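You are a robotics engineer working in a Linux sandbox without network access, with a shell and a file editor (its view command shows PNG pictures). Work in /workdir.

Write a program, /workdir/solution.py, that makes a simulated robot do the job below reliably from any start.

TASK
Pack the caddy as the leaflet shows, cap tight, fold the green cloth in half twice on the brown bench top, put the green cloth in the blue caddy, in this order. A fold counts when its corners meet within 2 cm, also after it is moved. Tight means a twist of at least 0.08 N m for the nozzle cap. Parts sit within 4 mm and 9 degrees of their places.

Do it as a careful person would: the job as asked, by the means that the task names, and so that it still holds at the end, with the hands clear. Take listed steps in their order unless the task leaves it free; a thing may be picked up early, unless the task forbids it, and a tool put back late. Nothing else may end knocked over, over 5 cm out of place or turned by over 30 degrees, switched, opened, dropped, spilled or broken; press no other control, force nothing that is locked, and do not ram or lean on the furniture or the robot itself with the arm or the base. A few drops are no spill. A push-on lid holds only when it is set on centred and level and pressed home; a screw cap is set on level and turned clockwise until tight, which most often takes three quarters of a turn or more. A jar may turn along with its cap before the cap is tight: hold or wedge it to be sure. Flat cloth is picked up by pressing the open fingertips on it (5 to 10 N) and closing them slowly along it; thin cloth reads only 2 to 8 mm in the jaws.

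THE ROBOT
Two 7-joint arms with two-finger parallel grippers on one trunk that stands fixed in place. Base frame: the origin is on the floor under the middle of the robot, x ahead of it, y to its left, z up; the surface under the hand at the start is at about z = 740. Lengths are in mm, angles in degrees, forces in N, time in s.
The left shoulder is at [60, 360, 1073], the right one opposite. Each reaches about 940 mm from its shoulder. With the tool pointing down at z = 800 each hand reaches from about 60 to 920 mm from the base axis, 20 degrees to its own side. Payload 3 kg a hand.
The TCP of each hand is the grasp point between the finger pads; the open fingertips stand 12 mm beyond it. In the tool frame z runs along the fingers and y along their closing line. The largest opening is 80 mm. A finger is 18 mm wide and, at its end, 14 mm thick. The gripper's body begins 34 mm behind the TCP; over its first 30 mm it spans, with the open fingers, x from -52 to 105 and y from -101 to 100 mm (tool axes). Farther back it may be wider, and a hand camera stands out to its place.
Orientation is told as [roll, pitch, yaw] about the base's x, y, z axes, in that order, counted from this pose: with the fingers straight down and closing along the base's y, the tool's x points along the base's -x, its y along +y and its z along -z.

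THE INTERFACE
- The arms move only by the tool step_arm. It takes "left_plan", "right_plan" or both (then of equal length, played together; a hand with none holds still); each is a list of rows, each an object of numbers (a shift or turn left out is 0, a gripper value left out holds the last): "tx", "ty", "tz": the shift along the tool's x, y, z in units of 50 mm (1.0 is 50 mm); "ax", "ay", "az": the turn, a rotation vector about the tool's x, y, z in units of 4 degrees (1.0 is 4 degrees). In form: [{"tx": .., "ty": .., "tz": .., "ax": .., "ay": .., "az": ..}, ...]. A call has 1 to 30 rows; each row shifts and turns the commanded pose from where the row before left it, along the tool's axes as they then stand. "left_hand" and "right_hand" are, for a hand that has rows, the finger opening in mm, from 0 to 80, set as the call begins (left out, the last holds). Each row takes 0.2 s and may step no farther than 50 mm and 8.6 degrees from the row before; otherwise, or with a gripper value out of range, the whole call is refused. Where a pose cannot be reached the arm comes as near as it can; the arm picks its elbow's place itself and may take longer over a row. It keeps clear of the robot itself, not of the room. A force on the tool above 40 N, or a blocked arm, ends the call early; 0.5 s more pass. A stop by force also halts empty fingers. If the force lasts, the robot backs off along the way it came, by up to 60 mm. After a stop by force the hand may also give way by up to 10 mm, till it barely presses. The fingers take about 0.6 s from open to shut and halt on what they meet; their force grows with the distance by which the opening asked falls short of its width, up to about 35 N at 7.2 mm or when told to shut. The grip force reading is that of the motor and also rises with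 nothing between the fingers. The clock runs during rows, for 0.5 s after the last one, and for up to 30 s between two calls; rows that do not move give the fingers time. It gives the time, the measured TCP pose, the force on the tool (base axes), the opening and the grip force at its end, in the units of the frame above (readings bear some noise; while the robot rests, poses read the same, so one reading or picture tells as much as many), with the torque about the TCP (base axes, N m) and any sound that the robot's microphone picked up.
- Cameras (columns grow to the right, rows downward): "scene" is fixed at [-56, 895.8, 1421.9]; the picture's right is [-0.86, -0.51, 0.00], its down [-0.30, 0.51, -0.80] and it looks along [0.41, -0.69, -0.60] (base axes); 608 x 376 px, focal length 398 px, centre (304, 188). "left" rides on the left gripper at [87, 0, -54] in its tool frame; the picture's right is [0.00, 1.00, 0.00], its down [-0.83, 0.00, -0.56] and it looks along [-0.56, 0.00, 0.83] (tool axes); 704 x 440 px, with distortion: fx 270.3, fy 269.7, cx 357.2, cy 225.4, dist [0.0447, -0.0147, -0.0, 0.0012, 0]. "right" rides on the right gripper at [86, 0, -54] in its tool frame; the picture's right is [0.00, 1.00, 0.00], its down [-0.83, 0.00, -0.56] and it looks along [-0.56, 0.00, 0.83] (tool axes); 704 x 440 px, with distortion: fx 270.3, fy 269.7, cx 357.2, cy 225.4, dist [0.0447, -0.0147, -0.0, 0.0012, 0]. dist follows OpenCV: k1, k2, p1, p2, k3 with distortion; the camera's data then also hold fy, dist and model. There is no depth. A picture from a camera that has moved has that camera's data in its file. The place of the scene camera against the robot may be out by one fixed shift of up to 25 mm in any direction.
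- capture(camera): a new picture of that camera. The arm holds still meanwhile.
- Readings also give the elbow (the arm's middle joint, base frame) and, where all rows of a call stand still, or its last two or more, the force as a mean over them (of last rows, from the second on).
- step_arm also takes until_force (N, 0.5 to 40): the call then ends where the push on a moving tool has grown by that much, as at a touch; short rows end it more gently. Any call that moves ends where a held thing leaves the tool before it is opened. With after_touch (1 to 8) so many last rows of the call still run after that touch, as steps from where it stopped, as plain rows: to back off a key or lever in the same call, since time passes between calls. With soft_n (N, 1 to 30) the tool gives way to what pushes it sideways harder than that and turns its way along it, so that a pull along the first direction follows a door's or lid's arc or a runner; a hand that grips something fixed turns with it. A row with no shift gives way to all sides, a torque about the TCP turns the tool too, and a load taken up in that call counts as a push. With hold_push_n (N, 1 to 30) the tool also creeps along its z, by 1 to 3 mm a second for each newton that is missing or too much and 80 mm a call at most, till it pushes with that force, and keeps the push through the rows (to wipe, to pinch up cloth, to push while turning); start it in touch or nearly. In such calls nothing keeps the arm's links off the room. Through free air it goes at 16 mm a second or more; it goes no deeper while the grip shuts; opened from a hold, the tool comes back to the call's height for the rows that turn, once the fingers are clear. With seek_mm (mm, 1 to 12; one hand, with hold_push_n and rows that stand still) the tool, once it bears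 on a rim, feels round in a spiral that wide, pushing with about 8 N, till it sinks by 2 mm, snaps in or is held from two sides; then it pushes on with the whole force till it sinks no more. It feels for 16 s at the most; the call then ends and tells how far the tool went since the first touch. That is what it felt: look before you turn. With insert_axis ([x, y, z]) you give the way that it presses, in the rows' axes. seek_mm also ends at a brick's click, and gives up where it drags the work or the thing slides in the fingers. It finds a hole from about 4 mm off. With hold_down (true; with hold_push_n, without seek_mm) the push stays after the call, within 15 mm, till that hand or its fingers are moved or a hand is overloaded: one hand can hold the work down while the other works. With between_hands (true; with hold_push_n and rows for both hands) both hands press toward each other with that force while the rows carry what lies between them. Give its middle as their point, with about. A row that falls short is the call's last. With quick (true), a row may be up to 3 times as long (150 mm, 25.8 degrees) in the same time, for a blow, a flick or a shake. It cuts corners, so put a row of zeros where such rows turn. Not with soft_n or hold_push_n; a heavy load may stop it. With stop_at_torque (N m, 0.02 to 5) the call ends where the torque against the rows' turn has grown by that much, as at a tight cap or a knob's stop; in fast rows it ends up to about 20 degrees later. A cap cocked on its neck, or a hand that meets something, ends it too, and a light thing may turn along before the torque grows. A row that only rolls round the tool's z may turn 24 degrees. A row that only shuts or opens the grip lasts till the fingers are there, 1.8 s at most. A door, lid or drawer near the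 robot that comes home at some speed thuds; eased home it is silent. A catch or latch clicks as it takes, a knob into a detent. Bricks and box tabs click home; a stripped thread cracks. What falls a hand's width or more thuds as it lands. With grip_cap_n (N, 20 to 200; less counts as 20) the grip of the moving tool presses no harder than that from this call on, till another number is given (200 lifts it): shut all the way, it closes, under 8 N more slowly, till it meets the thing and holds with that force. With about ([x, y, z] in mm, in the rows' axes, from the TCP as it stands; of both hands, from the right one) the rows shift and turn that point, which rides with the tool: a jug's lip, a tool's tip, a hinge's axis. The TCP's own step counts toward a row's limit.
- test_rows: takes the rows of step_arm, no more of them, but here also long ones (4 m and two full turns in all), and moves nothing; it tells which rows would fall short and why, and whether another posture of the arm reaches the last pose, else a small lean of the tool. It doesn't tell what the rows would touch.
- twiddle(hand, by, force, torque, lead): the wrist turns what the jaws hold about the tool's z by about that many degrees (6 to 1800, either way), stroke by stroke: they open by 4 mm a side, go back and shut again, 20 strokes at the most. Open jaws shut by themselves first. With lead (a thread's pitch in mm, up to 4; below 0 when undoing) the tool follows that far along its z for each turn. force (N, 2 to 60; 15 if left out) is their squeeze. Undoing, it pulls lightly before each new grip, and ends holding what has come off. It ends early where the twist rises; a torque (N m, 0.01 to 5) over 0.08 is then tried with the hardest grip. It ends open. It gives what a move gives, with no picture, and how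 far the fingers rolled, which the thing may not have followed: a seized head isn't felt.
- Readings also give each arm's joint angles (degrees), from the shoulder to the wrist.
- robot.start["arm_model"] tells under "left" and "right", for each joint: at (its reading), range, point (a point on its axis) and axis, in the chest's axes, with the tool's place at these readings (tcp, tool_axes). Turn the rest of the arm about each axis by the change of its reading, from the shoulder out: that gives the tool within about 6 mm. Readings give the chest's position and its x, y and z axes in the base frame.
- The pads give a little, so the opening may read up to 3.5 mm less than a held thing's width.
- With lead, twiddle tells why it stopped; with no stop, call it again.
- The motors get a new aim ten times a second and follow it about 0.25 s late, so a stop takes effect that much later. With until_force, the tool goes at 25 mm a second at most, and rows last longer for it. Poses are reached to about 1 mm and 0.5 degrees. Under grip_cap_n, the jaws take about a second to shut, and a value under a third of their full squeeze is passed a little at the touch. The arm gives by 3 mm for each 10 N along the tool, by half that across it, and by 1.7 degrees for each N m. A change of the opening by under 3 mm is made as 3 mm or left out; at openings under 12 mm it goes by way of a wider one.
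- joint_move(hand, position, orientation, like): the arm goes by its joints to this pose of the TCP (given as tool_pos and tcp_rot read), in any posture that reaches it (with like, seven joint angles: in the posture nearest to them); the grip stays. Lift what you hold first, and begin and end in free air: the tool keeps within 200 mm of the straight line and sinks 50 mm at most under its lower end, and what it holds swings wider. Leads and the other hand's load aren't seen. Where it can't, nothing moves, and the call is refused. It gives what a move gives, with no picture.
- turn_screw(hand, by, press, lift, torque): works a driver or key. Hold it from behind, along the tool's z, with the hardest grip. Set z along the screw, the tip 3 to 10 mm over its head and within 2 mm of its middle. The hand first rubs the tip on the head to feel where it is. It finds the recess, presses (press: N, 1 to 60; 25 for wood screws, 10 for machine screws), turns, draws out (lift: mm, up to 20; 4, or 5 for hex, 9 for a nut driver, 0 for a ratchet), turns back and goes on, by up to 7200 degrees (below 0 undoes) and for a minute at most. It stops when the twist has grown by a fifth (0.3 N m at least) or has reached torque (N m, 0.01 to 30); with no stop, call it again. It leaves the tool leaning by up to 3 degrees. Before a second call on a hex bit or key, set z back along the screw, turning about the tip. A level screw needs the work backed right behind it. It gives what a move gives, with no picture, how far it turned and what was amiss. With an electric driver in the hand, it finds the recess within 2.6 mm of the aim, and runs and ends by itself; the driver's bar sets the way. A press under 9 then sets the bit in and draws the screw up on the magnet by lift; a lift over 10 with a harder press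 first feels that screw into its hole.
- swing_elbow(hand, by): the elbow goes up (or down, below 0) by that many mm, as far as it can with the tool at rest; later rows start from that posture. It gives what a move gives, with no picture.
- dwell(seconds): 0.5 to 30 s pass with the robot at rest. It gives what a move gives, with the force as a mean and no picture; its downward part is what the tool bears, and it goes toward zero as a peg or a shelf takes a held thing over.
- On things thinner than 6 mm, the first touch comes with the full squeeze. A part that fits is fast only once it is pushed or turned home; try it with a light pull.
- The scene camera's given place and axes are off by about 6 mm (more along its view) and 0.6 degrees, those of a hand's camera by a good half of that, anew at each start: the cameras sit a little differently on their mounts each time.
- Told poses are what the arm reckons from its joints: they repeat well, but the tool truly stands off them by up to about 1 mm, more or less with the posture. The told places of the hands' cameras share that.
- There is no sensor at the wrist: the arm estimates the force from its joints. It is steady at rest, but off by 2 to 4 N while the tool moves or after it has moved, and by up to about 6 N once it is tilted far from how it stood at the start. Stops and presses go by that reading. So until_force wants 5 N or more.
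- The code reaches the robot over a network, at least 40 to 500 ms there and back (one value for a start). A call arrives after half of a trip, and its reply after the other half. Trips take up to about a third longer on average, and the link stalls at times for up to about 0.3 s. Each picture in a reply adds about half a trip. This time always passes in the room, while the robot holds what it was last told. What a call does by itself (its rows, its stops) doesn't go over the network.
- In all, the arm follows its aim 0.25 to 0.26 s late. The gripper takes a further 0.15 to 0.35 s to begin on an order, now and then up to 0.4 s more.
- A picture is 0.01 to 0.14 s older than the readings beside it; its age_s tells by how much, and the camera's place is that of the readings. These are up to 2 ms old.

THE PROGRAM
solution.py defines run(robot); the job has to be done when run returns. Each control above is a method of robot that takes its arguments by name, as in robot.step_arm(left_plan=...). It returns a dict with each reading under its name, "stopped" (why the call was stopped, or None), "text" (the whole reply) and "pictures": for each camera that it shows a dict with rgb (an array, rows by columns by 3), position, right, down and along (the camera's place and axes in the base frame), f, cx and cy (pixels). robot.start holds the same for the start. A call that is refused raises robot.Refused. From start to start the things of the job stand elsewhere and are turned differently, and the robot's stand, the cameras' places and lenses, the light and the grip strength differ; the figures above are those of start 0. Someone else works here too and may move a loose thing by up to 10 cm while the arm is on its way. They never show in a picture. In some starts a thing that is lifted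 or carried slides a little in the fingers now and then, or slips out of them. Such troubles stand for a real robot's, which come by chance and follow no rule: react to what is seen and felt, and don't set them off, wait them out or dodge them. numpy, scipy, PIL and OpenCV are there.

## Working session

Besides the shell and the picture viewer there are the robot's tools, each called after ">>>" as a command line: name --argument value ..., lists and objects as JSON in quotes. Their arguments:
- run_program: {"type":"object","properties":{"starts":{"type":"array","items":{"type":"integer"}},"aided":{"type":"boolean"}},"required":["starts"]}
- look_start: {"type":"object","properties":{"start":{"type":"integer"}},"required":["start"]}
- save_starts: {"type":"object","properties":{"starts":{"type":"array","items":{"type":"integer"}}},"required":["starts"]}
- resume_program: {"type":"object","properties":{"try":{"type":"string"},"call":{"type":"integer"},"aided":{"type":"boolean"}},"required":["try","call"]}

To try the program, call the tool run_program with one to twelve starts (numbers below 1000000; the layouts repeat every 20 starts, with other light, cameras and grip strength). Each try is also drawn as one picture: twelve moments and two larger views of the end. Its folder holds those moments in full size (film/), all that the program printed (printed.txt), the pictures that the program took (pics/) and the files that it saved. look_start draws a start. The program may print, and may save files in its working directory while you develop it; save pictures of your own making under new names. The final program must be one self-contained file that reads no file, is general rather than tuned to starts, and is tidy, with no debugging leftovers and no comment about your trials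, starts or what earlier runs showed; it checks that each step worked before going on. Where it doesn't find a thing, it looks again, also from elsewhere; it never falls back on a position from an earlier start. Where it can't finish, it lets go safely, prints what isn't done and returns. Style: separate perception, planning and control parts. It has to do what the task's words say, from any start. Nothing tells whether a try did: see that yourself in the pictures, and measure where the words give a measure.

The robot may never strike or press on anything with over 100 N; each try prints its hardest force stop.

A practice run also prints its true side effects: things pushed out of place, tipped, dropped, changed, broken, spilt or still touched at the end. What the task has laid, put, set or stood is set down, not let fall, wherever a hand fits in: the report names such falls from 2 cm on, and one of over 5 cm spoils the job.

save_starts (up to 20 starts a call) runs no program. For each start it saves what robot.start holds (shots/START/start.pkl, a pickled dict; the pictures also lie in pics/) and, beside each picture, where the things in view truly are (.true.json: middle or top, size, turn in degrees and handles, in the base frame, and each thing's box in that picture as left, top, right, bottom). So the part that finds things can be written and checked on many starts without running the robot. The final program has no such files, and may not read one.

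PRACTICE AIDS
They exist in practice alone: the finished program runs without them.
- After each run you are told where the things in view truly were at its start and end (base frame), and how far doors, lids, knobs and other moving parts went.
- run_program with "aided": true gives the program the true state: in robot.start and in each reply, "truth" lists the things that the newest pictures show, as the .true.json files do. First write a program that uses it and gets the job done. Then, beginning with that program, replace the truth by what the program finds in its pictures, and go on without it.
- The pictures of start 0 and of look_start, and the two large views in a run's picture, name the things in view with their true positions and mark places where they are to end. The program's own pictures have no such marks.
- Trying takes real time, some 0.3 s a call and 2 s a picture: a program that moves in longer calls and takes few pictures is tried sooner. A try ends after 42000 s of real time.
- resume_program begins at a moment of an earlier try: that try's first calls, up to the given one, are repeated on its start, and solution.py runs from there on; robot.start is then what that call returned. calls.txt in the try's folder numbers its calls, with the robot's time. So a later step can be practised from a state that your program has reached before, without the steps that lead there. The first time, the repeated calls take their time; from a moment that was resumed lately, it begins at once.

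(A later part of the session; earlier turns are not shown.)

```bash
cd /workdir; ls; ls src dev; wc -l src/*.py; cat mk.sh
```

```text
__pycache__
build.sh
dev
mk.sh
pics
runs
shots
solution.py
src
start0
dev:
aid.py
cl.sh
e1.py
e10.py
e11.py
e12.py
e13.py
e14.py
e15.py
e16.py
e17.py
e18.py
e19.py
e2.py
e20.py
e21.py
e22.py
e23.py
e24.py
e25.py
e26.py
e27.py
e3.py
e4.py
e5.py
e6.py
e7.py
e8.py
e9.py
geo.py
k1.py
k2.py
kin.py
ld.py
lg.sh
lib0.py
lib1.py
lib2.py
lib3.py
log.py
m1.py
m2.py
m3.py
m4.py
m_left0.png
m_left1.png
m_right0.png
m_right1.png
m_scene0.png
m_scene1.png
mont.py
mont2.py
mount002.pkl
rp.py
s1.py
stl.sh
sub.py
sv.py
t1.py
t10.py
t11.py
t12.py
t13.py
t14.py
t15.py
t16.py
t17.py
t18.py
t19.py
t2.py
t20.py
t21.py
t22.py
t23.py
t3.py
t4.py
t5.py
t6.py
t7.py
t8.py
t9.py
truth.py
v.png
v2.png
x1.py
x2.py
x20.py
x21.py
x22.py
xc.py

src:
a_geometry.py
b_models.py
c_perception.py
c_sight.py
d_planning.py
d_two_hands.py
e_control.py
f_packing.py
g_folding.py
z_run.py
   102 src/a_geometry.py
   236 src/b_models.py
   430 src/c_perception.py
   122 src/c_sight.py
   347 src/d_planning.py
   202 src/d_two_hands.py
   142 src/e_control.py
   298 src/f_packing.py
   287 src/g_folding.py
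    14 src/z_run.py
  2180 total
#!/bin/bash
# mk.sh [dev files...]: build solution.py
cd /workdir; (cat src/[a-z]_*.py; for f in "$@"; do cat dev/$f.py; done) > solution.py; python3 -m py_compile solution.py
```

```bash
cd /workdir; cat src/g_folding.py
```

```text
# ======================================================================================
# The job: the cloth
# ======================================================================================

CALIBRATION = (((-60, 200, 330), -60, (0, 30, 0)), ((100, 130, 330), -90, (30, 30, 0)))
KNOWN_POSE = (0.3, 0.3, 0.3, 0.02, 0.02, 0.05)
LANDING = {"right": vec(26, 7, 0), "left": vec(18, 7, 0)}  # a released hem falls forward and to the left by so much
WEAKEST_CLAMP = {"right": 0.55, "left": 1.05}  # what four layers read more than two, at the least

Stage = namedtuple("Stage", "end lengths overhang plan presses nudges")
FOLDING = Stage(-1, (403, 407), 29, ClothPlanner.second_fold, [(abs(x + 30) / 8, Pose(X * x)) for x in (-30, -70, 10)],
                [(abs(x + 100) / 4, Pose(X * x)) for x in (-100, -70, -30)])
PACKET_PRESSES = [(abs(x) / 3 + abs(y) / 6, Pose((x, y, 0), turn(UP, 90))) for x in (0, -20) for y in (0, 30, -30)]
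STOWING = Stage(1, (206, 206), 33, ClothPlanner.stowing, PACKET_PRESSES, PACKET_PRESSES)


class Folder:
    """Folds the cloth in half twice on the bench, and lays it in the caddy.

    The first fold is made by the middle line. Folded cloth cannot be pinched from above: it is slid
    a little over the bench's edge, and both hands clamp it there.
    """

    def __init__(self, body, scene):
        self.body, self.scene, self.bench = body, scene, None
        self.centre, self.ahead, self.folds, self.carried = None, X, 0, False
        self.edge_places, self.shoves, self.farther, self.two_layers = {}, 0, 0, 2.6

    def planner(self):
        states = {hand: (self.body.joints(hand), self.body.aim[hand]) for hand in HANDS}
        return ClothPlanner(self.body.arms, states, self.scene, self.bench)

    def prepare(self):
        """Finds how the left camera sits, and the bench's edges."""
        body, scene, caddy = self.body, self.scene, self.scene.poses["caddy"]
        body.park("right")
        body.grip(["left"], 80, rest=0)
        views = [body.look_from("left", caddy.p + eye, yaw, caddy.p + target) for eye, yaw, target in CALIBRATION]
        mount, seen, quality = calibrate(views, caddy, scene.bodies("caddy", "leaflet"), KNOWN_POSE)
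        if quality < 0.45:
            self.find_caddy()
            raise Trouble("the caddy is not where it was")
        body.mounts["left"] = mount
        spot = caddy.p + (-20, 440, 0)
        self.bench = TopView([body.look_from("left", spot + UP * 450, -90, spot)], BENCH).bench(seen)
        self.centre = flat(caddy.p) + (70, 390, 0)

    def find_caddy(self):
        """Looks whether the caddy still stands where it did, and follows it if not."""
        body, scene = self.body, self.scene
        spot = scene.poses["caddy"] @ COMPARTMENT
        view = body.look_from("right", spot + (-60, 0, 380), 0, spot)
        body.park("right")
        seen, quality = scene.refit("caddy", view)
        if quality < 0.5:
            seen, quality = find_caddy(view)
        if quality < 0.5:
            raise Trouble("the caddy is not to be seen")
        scene.shift_caddy(seen)

    def find_cloth(self):
        """Looks from above, and from elsewhere till the whole cloth is in the picture."""
        hand, other = HANDS if self.carried else reversed(HANDS)
        self.body.park(other)
        height, spot = (470, 400, 330)[self.folds], self.centre + UP * BENCH - X * 60 * (self.folds > 0)
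        for yaw, rise in ((0 if self.carried else -90, 0), (-90, 60), (0, 60), (-45, 100)):
            view = self.body.look_from(hand, spot - direction(yaw) * 35 + UP * min(height + rise, 520), yaw, spot)
            top = TopView([view], BENCH + 2 + self.folds)
            with contextlib.suppress(Trouble):
                outline, cut = top.cloth_outline(self.bench)
                cloth = Cloth(top, outline, self.ahead, self.bench)
                spot = cloth.centre + UP * BENCH
                if cut.sum() < 12:
                    self.centre, self.ahead = cloth.centre, cloth.ahead
                    return cloth
        raise Trouble("the cloth is not to be seen as a whole")

    def confirm(self, cloth, hand, place, slack=4):
        """Just before the hand meets the cloth at a place: it must lie as it did. Folded, it stands up more."""
        top = TopView([self.body.look(hand)], BENCH + 2 + self.folds)
        if not top.agrees(cloth.top, place, slack * (1 + self.folds)):
            raise Trouble("the cloth is not where it was")

    def begin(self, duets, what):
        """Takes both hands to the start of the best duet that the arms enter, and gives its ways."""
        for k, duet in enumerate(duets[:6]):
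            try:
                for hand in reversed(HANDS):
                    self.body.enter(hand, duet.routes[hand] if k == 0 else duet.routes[hand]._replace(by_rows=False))
                return {hand: route.way for hand, route in duet.routes.items()}
            except Trouble:
                self.body.park("right")
        raise Trouble(f"the arms find no way to {what}")

    def play(self, ways, first, last=None, **options):
        self.body.move({hand: way[first:last] for hand, way in ways.items()}, **options)

    def touch_down(self, hand):
        if not self.body.go(hand, self.body.aim[hand].at_height(BENCH + 6), length=1.5, until_force=5):
            raise Trouble("the fingers did not meet the bench")

    def empty_hands(self):
        return [hand for hand in HANDS if self.body.opening(hand) < 1]

    def check_hold(self):
        if self.empty_hands():
            raise Slipped("the cloth is not in both hands")

    def shove(self, cloth, swing, goal, presses):
        """Presses the open fingers on the cloth and slides it."""
        body, shoves = self.body, self.planner().shoves(cloth, swing, goal, presses)
        self.shoves += 1
        if not shoves:
            raise Trouble("the arms find no way to slide the cloth")
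        hand = shoves[0].hand
        shoves = [shove for shove in shoves if shove.hand == hand]
        body.park("left" if hand == "right" else "right")
        shove = shoves[body.enter_any(hand, [shove.route for shove in shoves])]
        way = shove.route.way
        body.go(hand, way[1], opening=78, length=35)
        self.confirm(cloth, hand, way[2].p)
        body.go(hand, way[2], length=25)
        self.touch_down(hand)
        press = body.aim[hand]
        self.centre, self.ahead = shove.after.p, shove.after.R[:, 0]
        body.go(hand, press, press, *(pose.at_height(press.p[2]) for pose in way[3:-1]), length=14, hold_push_n=6)
        body.withdraw(hand, aloft(body.aim[hand]))

    def fold_sheet(self, cloth):
        body, duets = self.body, self.planner().first_fold(cloth)
        if (not duets or duets[0].cost > 70) and self.shoves < 2:
            goal = vec(max(self.bench.near + 235, 480), self.scene.poses["caddy"].p[1] + 355, 0)
            toward = turn(UP, heading(goal - cloth.centre) - heading(cloth.ahead))
            return self.shove(cloth, 0, goal, [(abs(x - 60) / 8, Pose(R=toward) @ Pose(X * x)) for x in (60, 0, 110)])
        ways = self.begin(duets, "fold the cloth")
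        self.play(ways, 1, 2, opening=50, length=35)
        self.confirm(cloth, "left", ways["left"][2].p)
        self.play(ways, 2, 3, length=25)
        hands = HANDS
        for _ in range(3):
            for hand in hands:
                self.touch_down(hand)
            body.grip(hands, 0, rest=3, hold_push_n=8)
            hands = self.empty_hands()
            if not hands:
                break
            body.move({hand: [body.aim[hand] + UP * 12] for hand in hands})
            body.grip(hands, 60, rest=1)
        else:
            raise Trouble("the fingers did not pinch the cloth")
        self.play(ways, 3, 5, length=30, rest=2)
        self.check_hold()
        self.play(ways, 5, 9, length=20)
        body.grip(HANDS, 60, rest=1)
        self.play(ways, 9)
        self.ahead, self.centre = X, flat(sum(way[8].p for way in ways.values()) / 2) - Y * STRIP[1] / 2

    def clamp_overhang(self, cloth, stage):
        """Clamps an end of the cloth with both hands and gives their ways; or, if it isn't ready, slides it there."""
        planner, end = self.planner(), stage.end
        if cloth.overhang > 12:
            cloth.unroll(end, stage.lengths)
        right, left = (cloth.corners[end, -end * SIDE[hand]] for hand in HANDS)
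        x = self.bench.near - stage.overhang - self.farther - 0.8 * (9 - slant_at("right", self.bench))
        misses, slack = x - vec(right[0], left[0]), 1 + np.clip(self.shoves - 1, 0, 3) / 4
        if abs(misses.mean()) < 4 * slack and np.abs(misses).max() < 7 * slack:
            duets = stage.plan(planner, [(right[1], left[1])])
            if duets and (duets[0].cost < self.edge_places.get(end, duets[0]).cost + 15 or self.shoves > 2):
                return self.clamp(cloth, duets)
        if end not in self.edge_places:
            duets = stage.plan(planner, planner.edge_places(), roughly=True)
            if not duets:
                raise Trouble("the arms find no place to take the cloth at the edge")
            self.edge_places[end] = duets[0]
        swing = wrap(heading(X * -end) - heading(cloth.ahead))
        goal = vec(x, np.mean(self.edge_places[end].label), 0) + turn(UP, swing) @ (cloth.centre - cloth.middle_of(end))
        self.shove(cloth, swing, goal, stage.presses if norm(goal - cloth.centre) > 40 else stage.nudges)

    def clamp(self, cloth, duets):
        body, ways = self.body, self.begin(duets, "take the cloth at the edge")
        self.play(ways, 1, 2, opening=80, length=30)
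        self.confirm(cloth, "right", ways["right"][3].p + X * 100, slack=11)
        self.play(ways, 2, 3, length=16)
        self.play(ways, 3, 4, length=20)
        body.grip(HANDS, 0, rest=3)
        thin = [hand for hand in HANDS if body.opening(hand) < self.two_layers + WEAKEST_CLAMP[hand]]
        if self.empty_hands() or (thin and self.folds == 2 and self.farther < 10):
            body.grip(HANDS, 80)
            body.move({hand: way[2::-1] for hand, way in ways.items()}, length=20)
            self.shoves, self.farther = 1, min(self.farther + 6, 12)
            raise Trouble("the fingers did not close on all layers of the cloth's end")
        return ways

    def far_corners(self):
        """The strip's far corners, seen from the hands that hold its other end above it."""
        body = self.body
        fingers = [(finger_shape(round(body.opening(hand))), body.pose(hand)) for hand in HANDS]
        views = [body.look(hand).among([other]) for hand, other in zip(HANDS, reversed(fingers))]
        outline, cut = TopView(views, BENCH + 3).cloth_outline(self.bench)
        outline = outline[~cut & (outline[:, 0] > max(pose.p[0] for _, pose in fingers) + 15)]
        if len(outline) < 100:
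            raise Trouble("the cloth's far end is not to be seen")
        return {hand: corner(outline, X, Y * SIDE[hand]) for hand in HANDS}

    def fold_strip(self, cloth):
        body, ways = self.body, self.clamp_overhang(cloth, FOLDING)
        if not ways:
            return
        self.two_layers = np.clip(np.mean([body.opening(hand) for hand in HANDS]), 2.3, 2.7)
        hems = {hand: way[3].p[0] - cloth.corners[-1, SIDE[hand]][0] for hand, way in ways.items()}
        inset, span = np.diff([cloth.corners[-1, -1][1]] + [ways[hand][9].p[1] for hand in HANDS])
        self.play(ways, 4, 9, length=22)
        self.check_hold()
        landing, onward = {hand: way[9] for hand, way in ways.items()}, X
        for short, height in ((28, 45), (0, 25)):
            with contextlib.suppress(Trouble):
                far = self.far_corners()
                skew = heading(far["left"] - far["right"]) - 90
                onward = direction(np.clip(skew, -8, 8))
                if norm(flat(far["right"] - landing["right"].p)) < 110:
                    frame = Pose(far["right"], turn(UP, heading(onward)))
                    landing = {hand: frame @ Pose(vec(-hems[hand], inset + span * (hand == "left"), 0) - LANDING[hand],
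                                                  way[9].R) for hand, way in ways.items()}
            body.move({hand: [(pose + onward * -short).at_height(BENCH + height)] for hand, pose in landing.items()},
                      length=18, rest=1)
        body.grip(HANDS, 18, rest=1)
        body.move({hand: wipe_off(body.aim[hand], onward) for hand in HANDS}, length=12)
        self.ahead, self.centre = onward, flat(sum(pose.p for pose in landing.values()) / 2) - onward * 60

    def stow(self, cloth):
        if not self.shoves:
            self.find_caddy()
        body, ways = self.body, self.clamp_overhang(cloth, STOWING)
        if not ways:
            return
        self.play(ways, 4, 9, length=24, rest=2)
        self.check_hold()
        self.play(ways, 9, 14, length=20, rest=1)
        body.grip(HANDS, 18, rest=1)
        self.centre, self.carried = flat(self.scene.poses["caddy"] @ COMPARTMENT), True
        self.play(ways, 14, length=12)

    def stowed(self):
        cloth = self.find_cloth()
        places = self.scene.poses["caddy"].inverse() @ list(cloth.corners.values()) - COMPARTMENT
        return cloth.measures(PACKET) and (np.abs(places[:, :2]) < (135, 117)).all()

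    def step(self):
        """Looks how the cloth lies, and does the next thing that is needed."""
        if not self.bench:
            self.prepare()
        cloth = self.find_cloth()
        folds = [k for k, size in enumerate((SHEET, STRIP, PACKET)) if cloth.measures(size)]
        if not folds:
            raise Trouble("the cloth does not lie flat")
        if folds[0] != self.folds:
            self.folds, self.shoves, self.farther = folds[0], 0, 0
        (self.fold_sheet, self.fold_strip, self.stow)[self.folds](cloth)

    def recover(self):
        """Lets go of the cloth just above the bench, and takes the hands into free air."""
        body = self.body
        holding = [hand for hand in HANDS if 1 < body.opening(hand) < 8 and body.aim[hand].p[2] > BENCH + 70]
        with contextlib.suppress(Trouble):
            if holding:
                body.move({hand: [body.aim[hand].at_height(BENCH + 70)] for hand in holding}, length=5, until_force=8)
        body.grip(HANDS, 60)
        for hand in HANDS:
            body.withdraw(hand, aloft(body.aim[hand]))

    def run(self):
        """True once the cloth shows folded twice in the caddy."""
        troubles = 0
        for _ in range(25):
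            try:
                if self.carried:
                    return self.stowed()
                self.step()
            except Trouble as trouble:
                print("Cloth:", trouble)
                troubles += 1
                with contextlib.suppress(Trouble):
                    self.recover()
                if troubles > 6:
                    break
        return False
```

```bash
cd /workdir; cat src/d_two_hands.py
```

```text
SIDE = {"right": -1, "left": 1}
INSETS = (22, 14, 29)
CLAMP_LEAN = 70
FOLD_LEANS = {"right": (45, 57), "left": (45, 34, 25, 15)}
STOW_LEANS = {"right": (30, 24, 18), "left": (45, 50)}
ARMS_APART = 135.0
GENTLE_REACH = 385.0  # nearer to its shoulder than this, an arm cannot press gently

Duet = namedtuple("Duet", "cost routes label")
Figure = namedtuple("Figure", "label options")
Shove = namedtuple("Shove", "cost hand route after")
Option = namedtuple("Option", "cost way")


def neighbours(bench):
    """Points round the room that things on the next bench may take up."""
    x, y, z = np.mgrid[70:600:14, 33:300:14, 0:150:14].reshape(3, -1)
    top = np.where(x < 260, 70, 140)
    shell = (z == top) | ((z < top) & ((y == 33) | (x == 70))) | ((z > 70) & (x == 266))
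    return np.c_[x + bench.near, y + bench.left, z + BENCH][shell]


def hem_up(hand, lean):
    """Tool axes for holding an edge that runs along y from its end, with the wrist leaning outward."""
    return tool_axes(90 * SIDE[hand], -lean)


def lift_and_lay(pinch, end, swing):
    """From a pinch on the sheet's middle line: up till both halves hang, turned by the swing, and down toward +y."""
    half, R = SHEET[1] / 2 + 2, turn(UP, swing) @ pinch.R
    laying = ((-half - 20, half + 22, 0), (20 - half, half - 8, 0), (10 - half / 2, half / 2 + 8, 4), (-27, 47, 8),
              (0, 25, 8), (0, 55, 8), (5, 135, 0))
    return ([aloft(pinch), pinch + UP * 80, pinch, pinch.at_height(BENCH + half + 25)]
            + [Pose(end + (0, y, BENCH + z), turn(X, -lean) @ R) for y, z, lean in laying])


def slant_at(hand, bench):
    """How far the wrist may stand toward the robot at the near edge: the nearer the edge, the less."""
    return 9 if hand == "left" else np.interp(bench.near, (245, 295, 345), (4, 7.5, 9))


def to_overhang(hand, bench, y, height):
    """Sideways onto cloth that hangs over the near edge, one finger above it and one below."""
    side, slant = SIDE[hand], slant_at(hand, bench)
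    tool = Pose((bench.near - 36 + 2 * slant, y, BENCH + height),
                turn(UP, side * slant) @ turn(X, -side * CLAMP_LEAN) @ tool_axes(0))
    above = tool + (0, side * 66, 95)
    return [aloft(above), above, tool + Y * side * 62, tool]


def peel(hand, clamp, lean, steps):
    """From the clamp, steps (ahead, up, share of the turn that brings the hem up, share of a yaw that eases it).

    As the hands come upright they draw a little together, so that the hem is not stretched.
    """
    ease, inward = 30 * (hand == "right"), -SIDE[hand] * (CLAMP_LEAN - lean) / 12
    return [Pose(clamp.p + (x, inward * share, z), turn(UP, ease * yaw) @ blend(clamp.R, hem_up(hand, lean), share))
            for x, z, share, yaw in steps]


def wipe_off(tool, onward):
    """With the fingers a little open: lays the hem over, and goes up."""
    return [Pose(tool.p + onward * ahead + UP * up, turn(np.cross(UP, onward), -tip) @ tool.R)
            for ahead, up, tip in ((12, 10, 5), (42, 16, 10), (46, 40, 10), (0, 135, 0))]


def fold_over(hand, clamp, lean, pull):
    """The strip's near end in an arc to its far end; at first the whole strip is drawn nearer by the pull."""
    steps = ((0, 82, 0, 0), (35, 88, 0.3, 0.7), (95, 110, 1, 1), (175, 160, 1, 0.8), (250, 85, 1, 0.3), (340, 18, 1, 0))
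    way = [pose + X * -pull for pose in peel(hand, clamp, lean, steps)]
    return way + wipe_off(way[-1], X)[1::2]


def carry_over(hand, clamp, lean, place):
    """The packet lifted till it hangs, and laid toward the robot in a place whose y = 0 stands for that of the base."""
    way = peel(hand, clamp, 45, ((0, 82, 0, 0), (35, 90, 0.3, 0.7), (100, 130, 1, 1), (160, 245, 1, 0.8)))
    y = peel(hand, clamp, lean, [(0, 0, 1, 0)])[0].p[1]
    way += [place @ Pose((x, y, z), hem_up(hand, lean))
            for x, z in ((95, 257), (106, 211), (103, 178), (45, 120), (-25, 64), (-60, 36))]
    return way + wipe_off(way[-1], place.R @ -X)


def shove_way(press, swing, goal, inside):
    """Fingers pressed on the cloth turn it by the swing, if need be farther inside the bench, and draw it to a goal."""
    stop = Pose(goal + X * np.clip(press.p[0] - goal[0], 0, inside)).at_height(press.p[2]).p
    overshoot = np.clip(swing / 30, -3, 3)
    way = [Pose(press.p + (stop - press.p) * share, turn(UP, (swing + overshoot) * share) @ press.R)
           for share in np.arange(1, 7) / 6]
    end = Pose(goal, turn(UP, swing) @ press.R).at_height(press.p[2])
    return [aloft(press), press + UP * 80, press + UP * 8, *way, end, aloft(end)]


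class ClothPlanner:
    """Finds ways for one arm, or for both together, to work on the cloth."""

    def __init__(self, arms, states, scene, bench):
        self.arms, self.states, self.bench, self.caddy = arms, states, bench, scene.poses["caddy"]
        self.obstacles = Obstacles(scene.clouds() + [neighbours(bench)], self.caddy)

    def routes(self, hand, options, opening):
        """For each option, the routes in which the hand and the arm keep off the obstacles."""
        found = self.arms[hand].routes([option.way for option in options], *self.states[hand])
        for option, routes in zip(options, found):
            poses = (pose for a, b in zip(option.way[1:], option.way[2:]) for pose in a.steps_to(b, 60, 30)) if routes else ()
            cost = option.cost + crowding(self.obstacles.least_gap(hand_shape(opening), poses))
            yield [route._replace(cost=route.cost + cost) for route in routes
                   if cost < np.inf and self.obstacles.arm_gap(route.bones) > 0]

    def duets(self, figures, opening):
        """The best pairs of routes, each from the options of one figure, in which the arms keep apart."""
        routes = {hand: self.routes(hand, [option for figure in figures for option in figure.options[hand]], opening)
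                  for hand in HANDS}
        pairs, shape = [], hand_shape(opening)
        for figure in figures:
            rights, lefts = (by_cost(route for _ in figure.options[hand] for route in next(routes[hand]))[:24]
                             for hand in HANDS)
            for right, left in itertools.product(rights, lefts):
                gap = norm(right.bones[:, :, None] - left.bones[:, None], axis=3).min()
                if gap > ARMS_APART:
                    cost = right.cost + left.cost + max(190 - gap, 0) / 2
                    pairs.append(Duet(cost, {"right": right, "left": left}, figure.label))

        @functools.lru_cache(None)
        def hands_apart(*ways):
            return min(shape.distance(a.inverse() @ b @ shape.points).min() for a, b in zip(*ways))

        duets = (duet._replace(cost=duet.cost + crowding(hands_apart(*(tuple(r.way) for r in duet.routes.values())) - 4))
                 for duet in by_cost(pairs))
        return by_cost(itertools.islice((duet for duet in duets if duet.cost < np.inf), 120))

    def first_fold(self, cloth):
        """Both hands pinch the sheet's long middle line; it ends along x, to the left of the free edges."""
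        along, figures = unit(cloth.middle_of(1) - cloth.middle_of(-1)), []
        pinches = {hand: cloth.middle_of(SIDE[hand]) - along * SIDE[hand] * 20 + UP * (BENCH + 25) for hand in HANDS}
        span, swing = norm(pinches["left"] - pinches["right"]), -heading(along)
        x = max(self.bench.near + 210, 480)
        for dx, dy in ((20 * (x < 500), 0), (0, 0), (20, 35)):
            crease = vec(x + dx, self.caddy.p[1] + 355 + dy, 0)
            figures.append(Figure(None, {hand: [
                Option(abs(tilt) / 8, lift_and_lay(Pose(pinches[hand], tool_axes(yaw - swing, tilt)),
                                                   crease + X * SIDE[hand] * span / 2, swing))
                for yaw in (0, 180) for tilt in (0, -15, 15, -28, 28)] for hand in HANDS}))
        return self.duets(figures, 50)

    def second_fold(self, ends, roughly=False):
        """For each pair of y at which the strip's near corners may lie."""
        figures = []
        for pair, pull in itertools.product(ends, (0, 35, 70)[:1 + 2 * (self.bench.near > 320)]):
            figures.append(Figure(pair, {hand: [
                Option(cost + abs(lean - 45) / 5 + pull / 40, way + fold_over(hand, way[-1], lean, pull))
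                for cost, way in self.clamps(hand, y, 7, roughly) for lean in FOLD_LEANS[hand]]
                for hand, y in zip(HANDS, pair)}))
        return self.duets(figures, 18)

    def stowing(self, ends, roughly=False):
        """For each pair of y at which the packet's near corners may lie."""
        figures = []
        for pair, shift in itertools.product(ends, (10, 5, 0, 15)[:1 if roughly else 4]):
            place = self.caddy @ Pose(COMPARTMENT + Y * (shift - np.mean(pair)))
            figures.append(Figure(pair, {hand: [
                Option(cost + k + shift / 6, way + carry_over(hand, way[-1], lean, place))
                for cost, way in self.clamps(hand, y, 9, roughly) for k, lean in enumerate(STOW_LEANS[hand])]
                for hand, y in zip(HANDS, pair)}))
        return self.duets(figures, 18)

    def clamps(self, hand, y, height, roughly):
        """Ways onto the overhang from its end at this y. Rough planning leaves the other insets to spare."""
        return [Option(abs(inset - INSETS[0]) / 1.2, to_overhang(hand, self.bench, y - SIDE[hand] * inset, height))
                for inset in INSETS[:1 if roughly else None]]

    def edge_places(self):
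        """Pairs of y between which the folded cloth could hang over the near edge."""
        return [(left - PACKET[1] - 6, left) for left in np.arange(self.caddy.p[1] + 390, self.bench.left - 40, 10)]

    def shoves(self, cloth, swing, goal, presses):
        """Routes, best first, in which one hand turns the cloth by the swing and takes its centre to the goal.

        presses: where the fingers may press, as (cost, pose) from the cloth's centre with x ahead.
        Where no arm can do it all at once, the routes do a part of it.
        """
        frame, inside = Pose(cloth.centre, turn(UP, heading(cloth.ahead))), 55 * (abs(swing) > 30)
        swings, found = [swing] + [swing - 360 * np.sign(swing)] * int(abs(swing) > 150), []
        beside = vec(max(frame.p[0], goal[0] + inside), goal[1], 0)
        parts = [(1, goal, 0), (1, beside, 20), (0.5, (frame.p + goal + X * inside) / 2, 35), (1, frame.p, 25),
                 (1, beside - Y * 70, 30), (0.5, frame.p, 45)]
        for share, end, penalty in [part for part in parts if inside or part[1] is goal or norm(part[1] - frame.p) > 40]:
            for (hand, arm), angle in itertools.product(self.arms.items(), np.multiply(swings, share)):
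                after, options = Pose(end, turn(UP, angle) @ frame.R), []
                for (cost, spot), flip, tilt in itertools.product(presses, (0, 180), (0, -18, 18, -27, 27)):
                    press = frame @ spot @ Pose(UP * (BENCH + 16 + abs(tilt) / 9), tool_axes(flip, tilt))
                    way = shove_way(press, angle, after @ spot.p, inside)
                    places = np.array([pose.p for pose in way])
                    if (norm(flat(places - arm.shoulder), axis=1).min() > GENTLE_REACH
                            and places[:, 0].min() > self.bench.near + 45):
                        options.append(Option(cost + penalty + abs(tilt) / 3, way))
                found += [Shove(route.cost, hand, route, after)
                          for routes in self.routes(hand, options, 78) for route in routes] if options else []
            if any(shove.cost < 28 for shove in found):
                break
        return by_cost(found)
```

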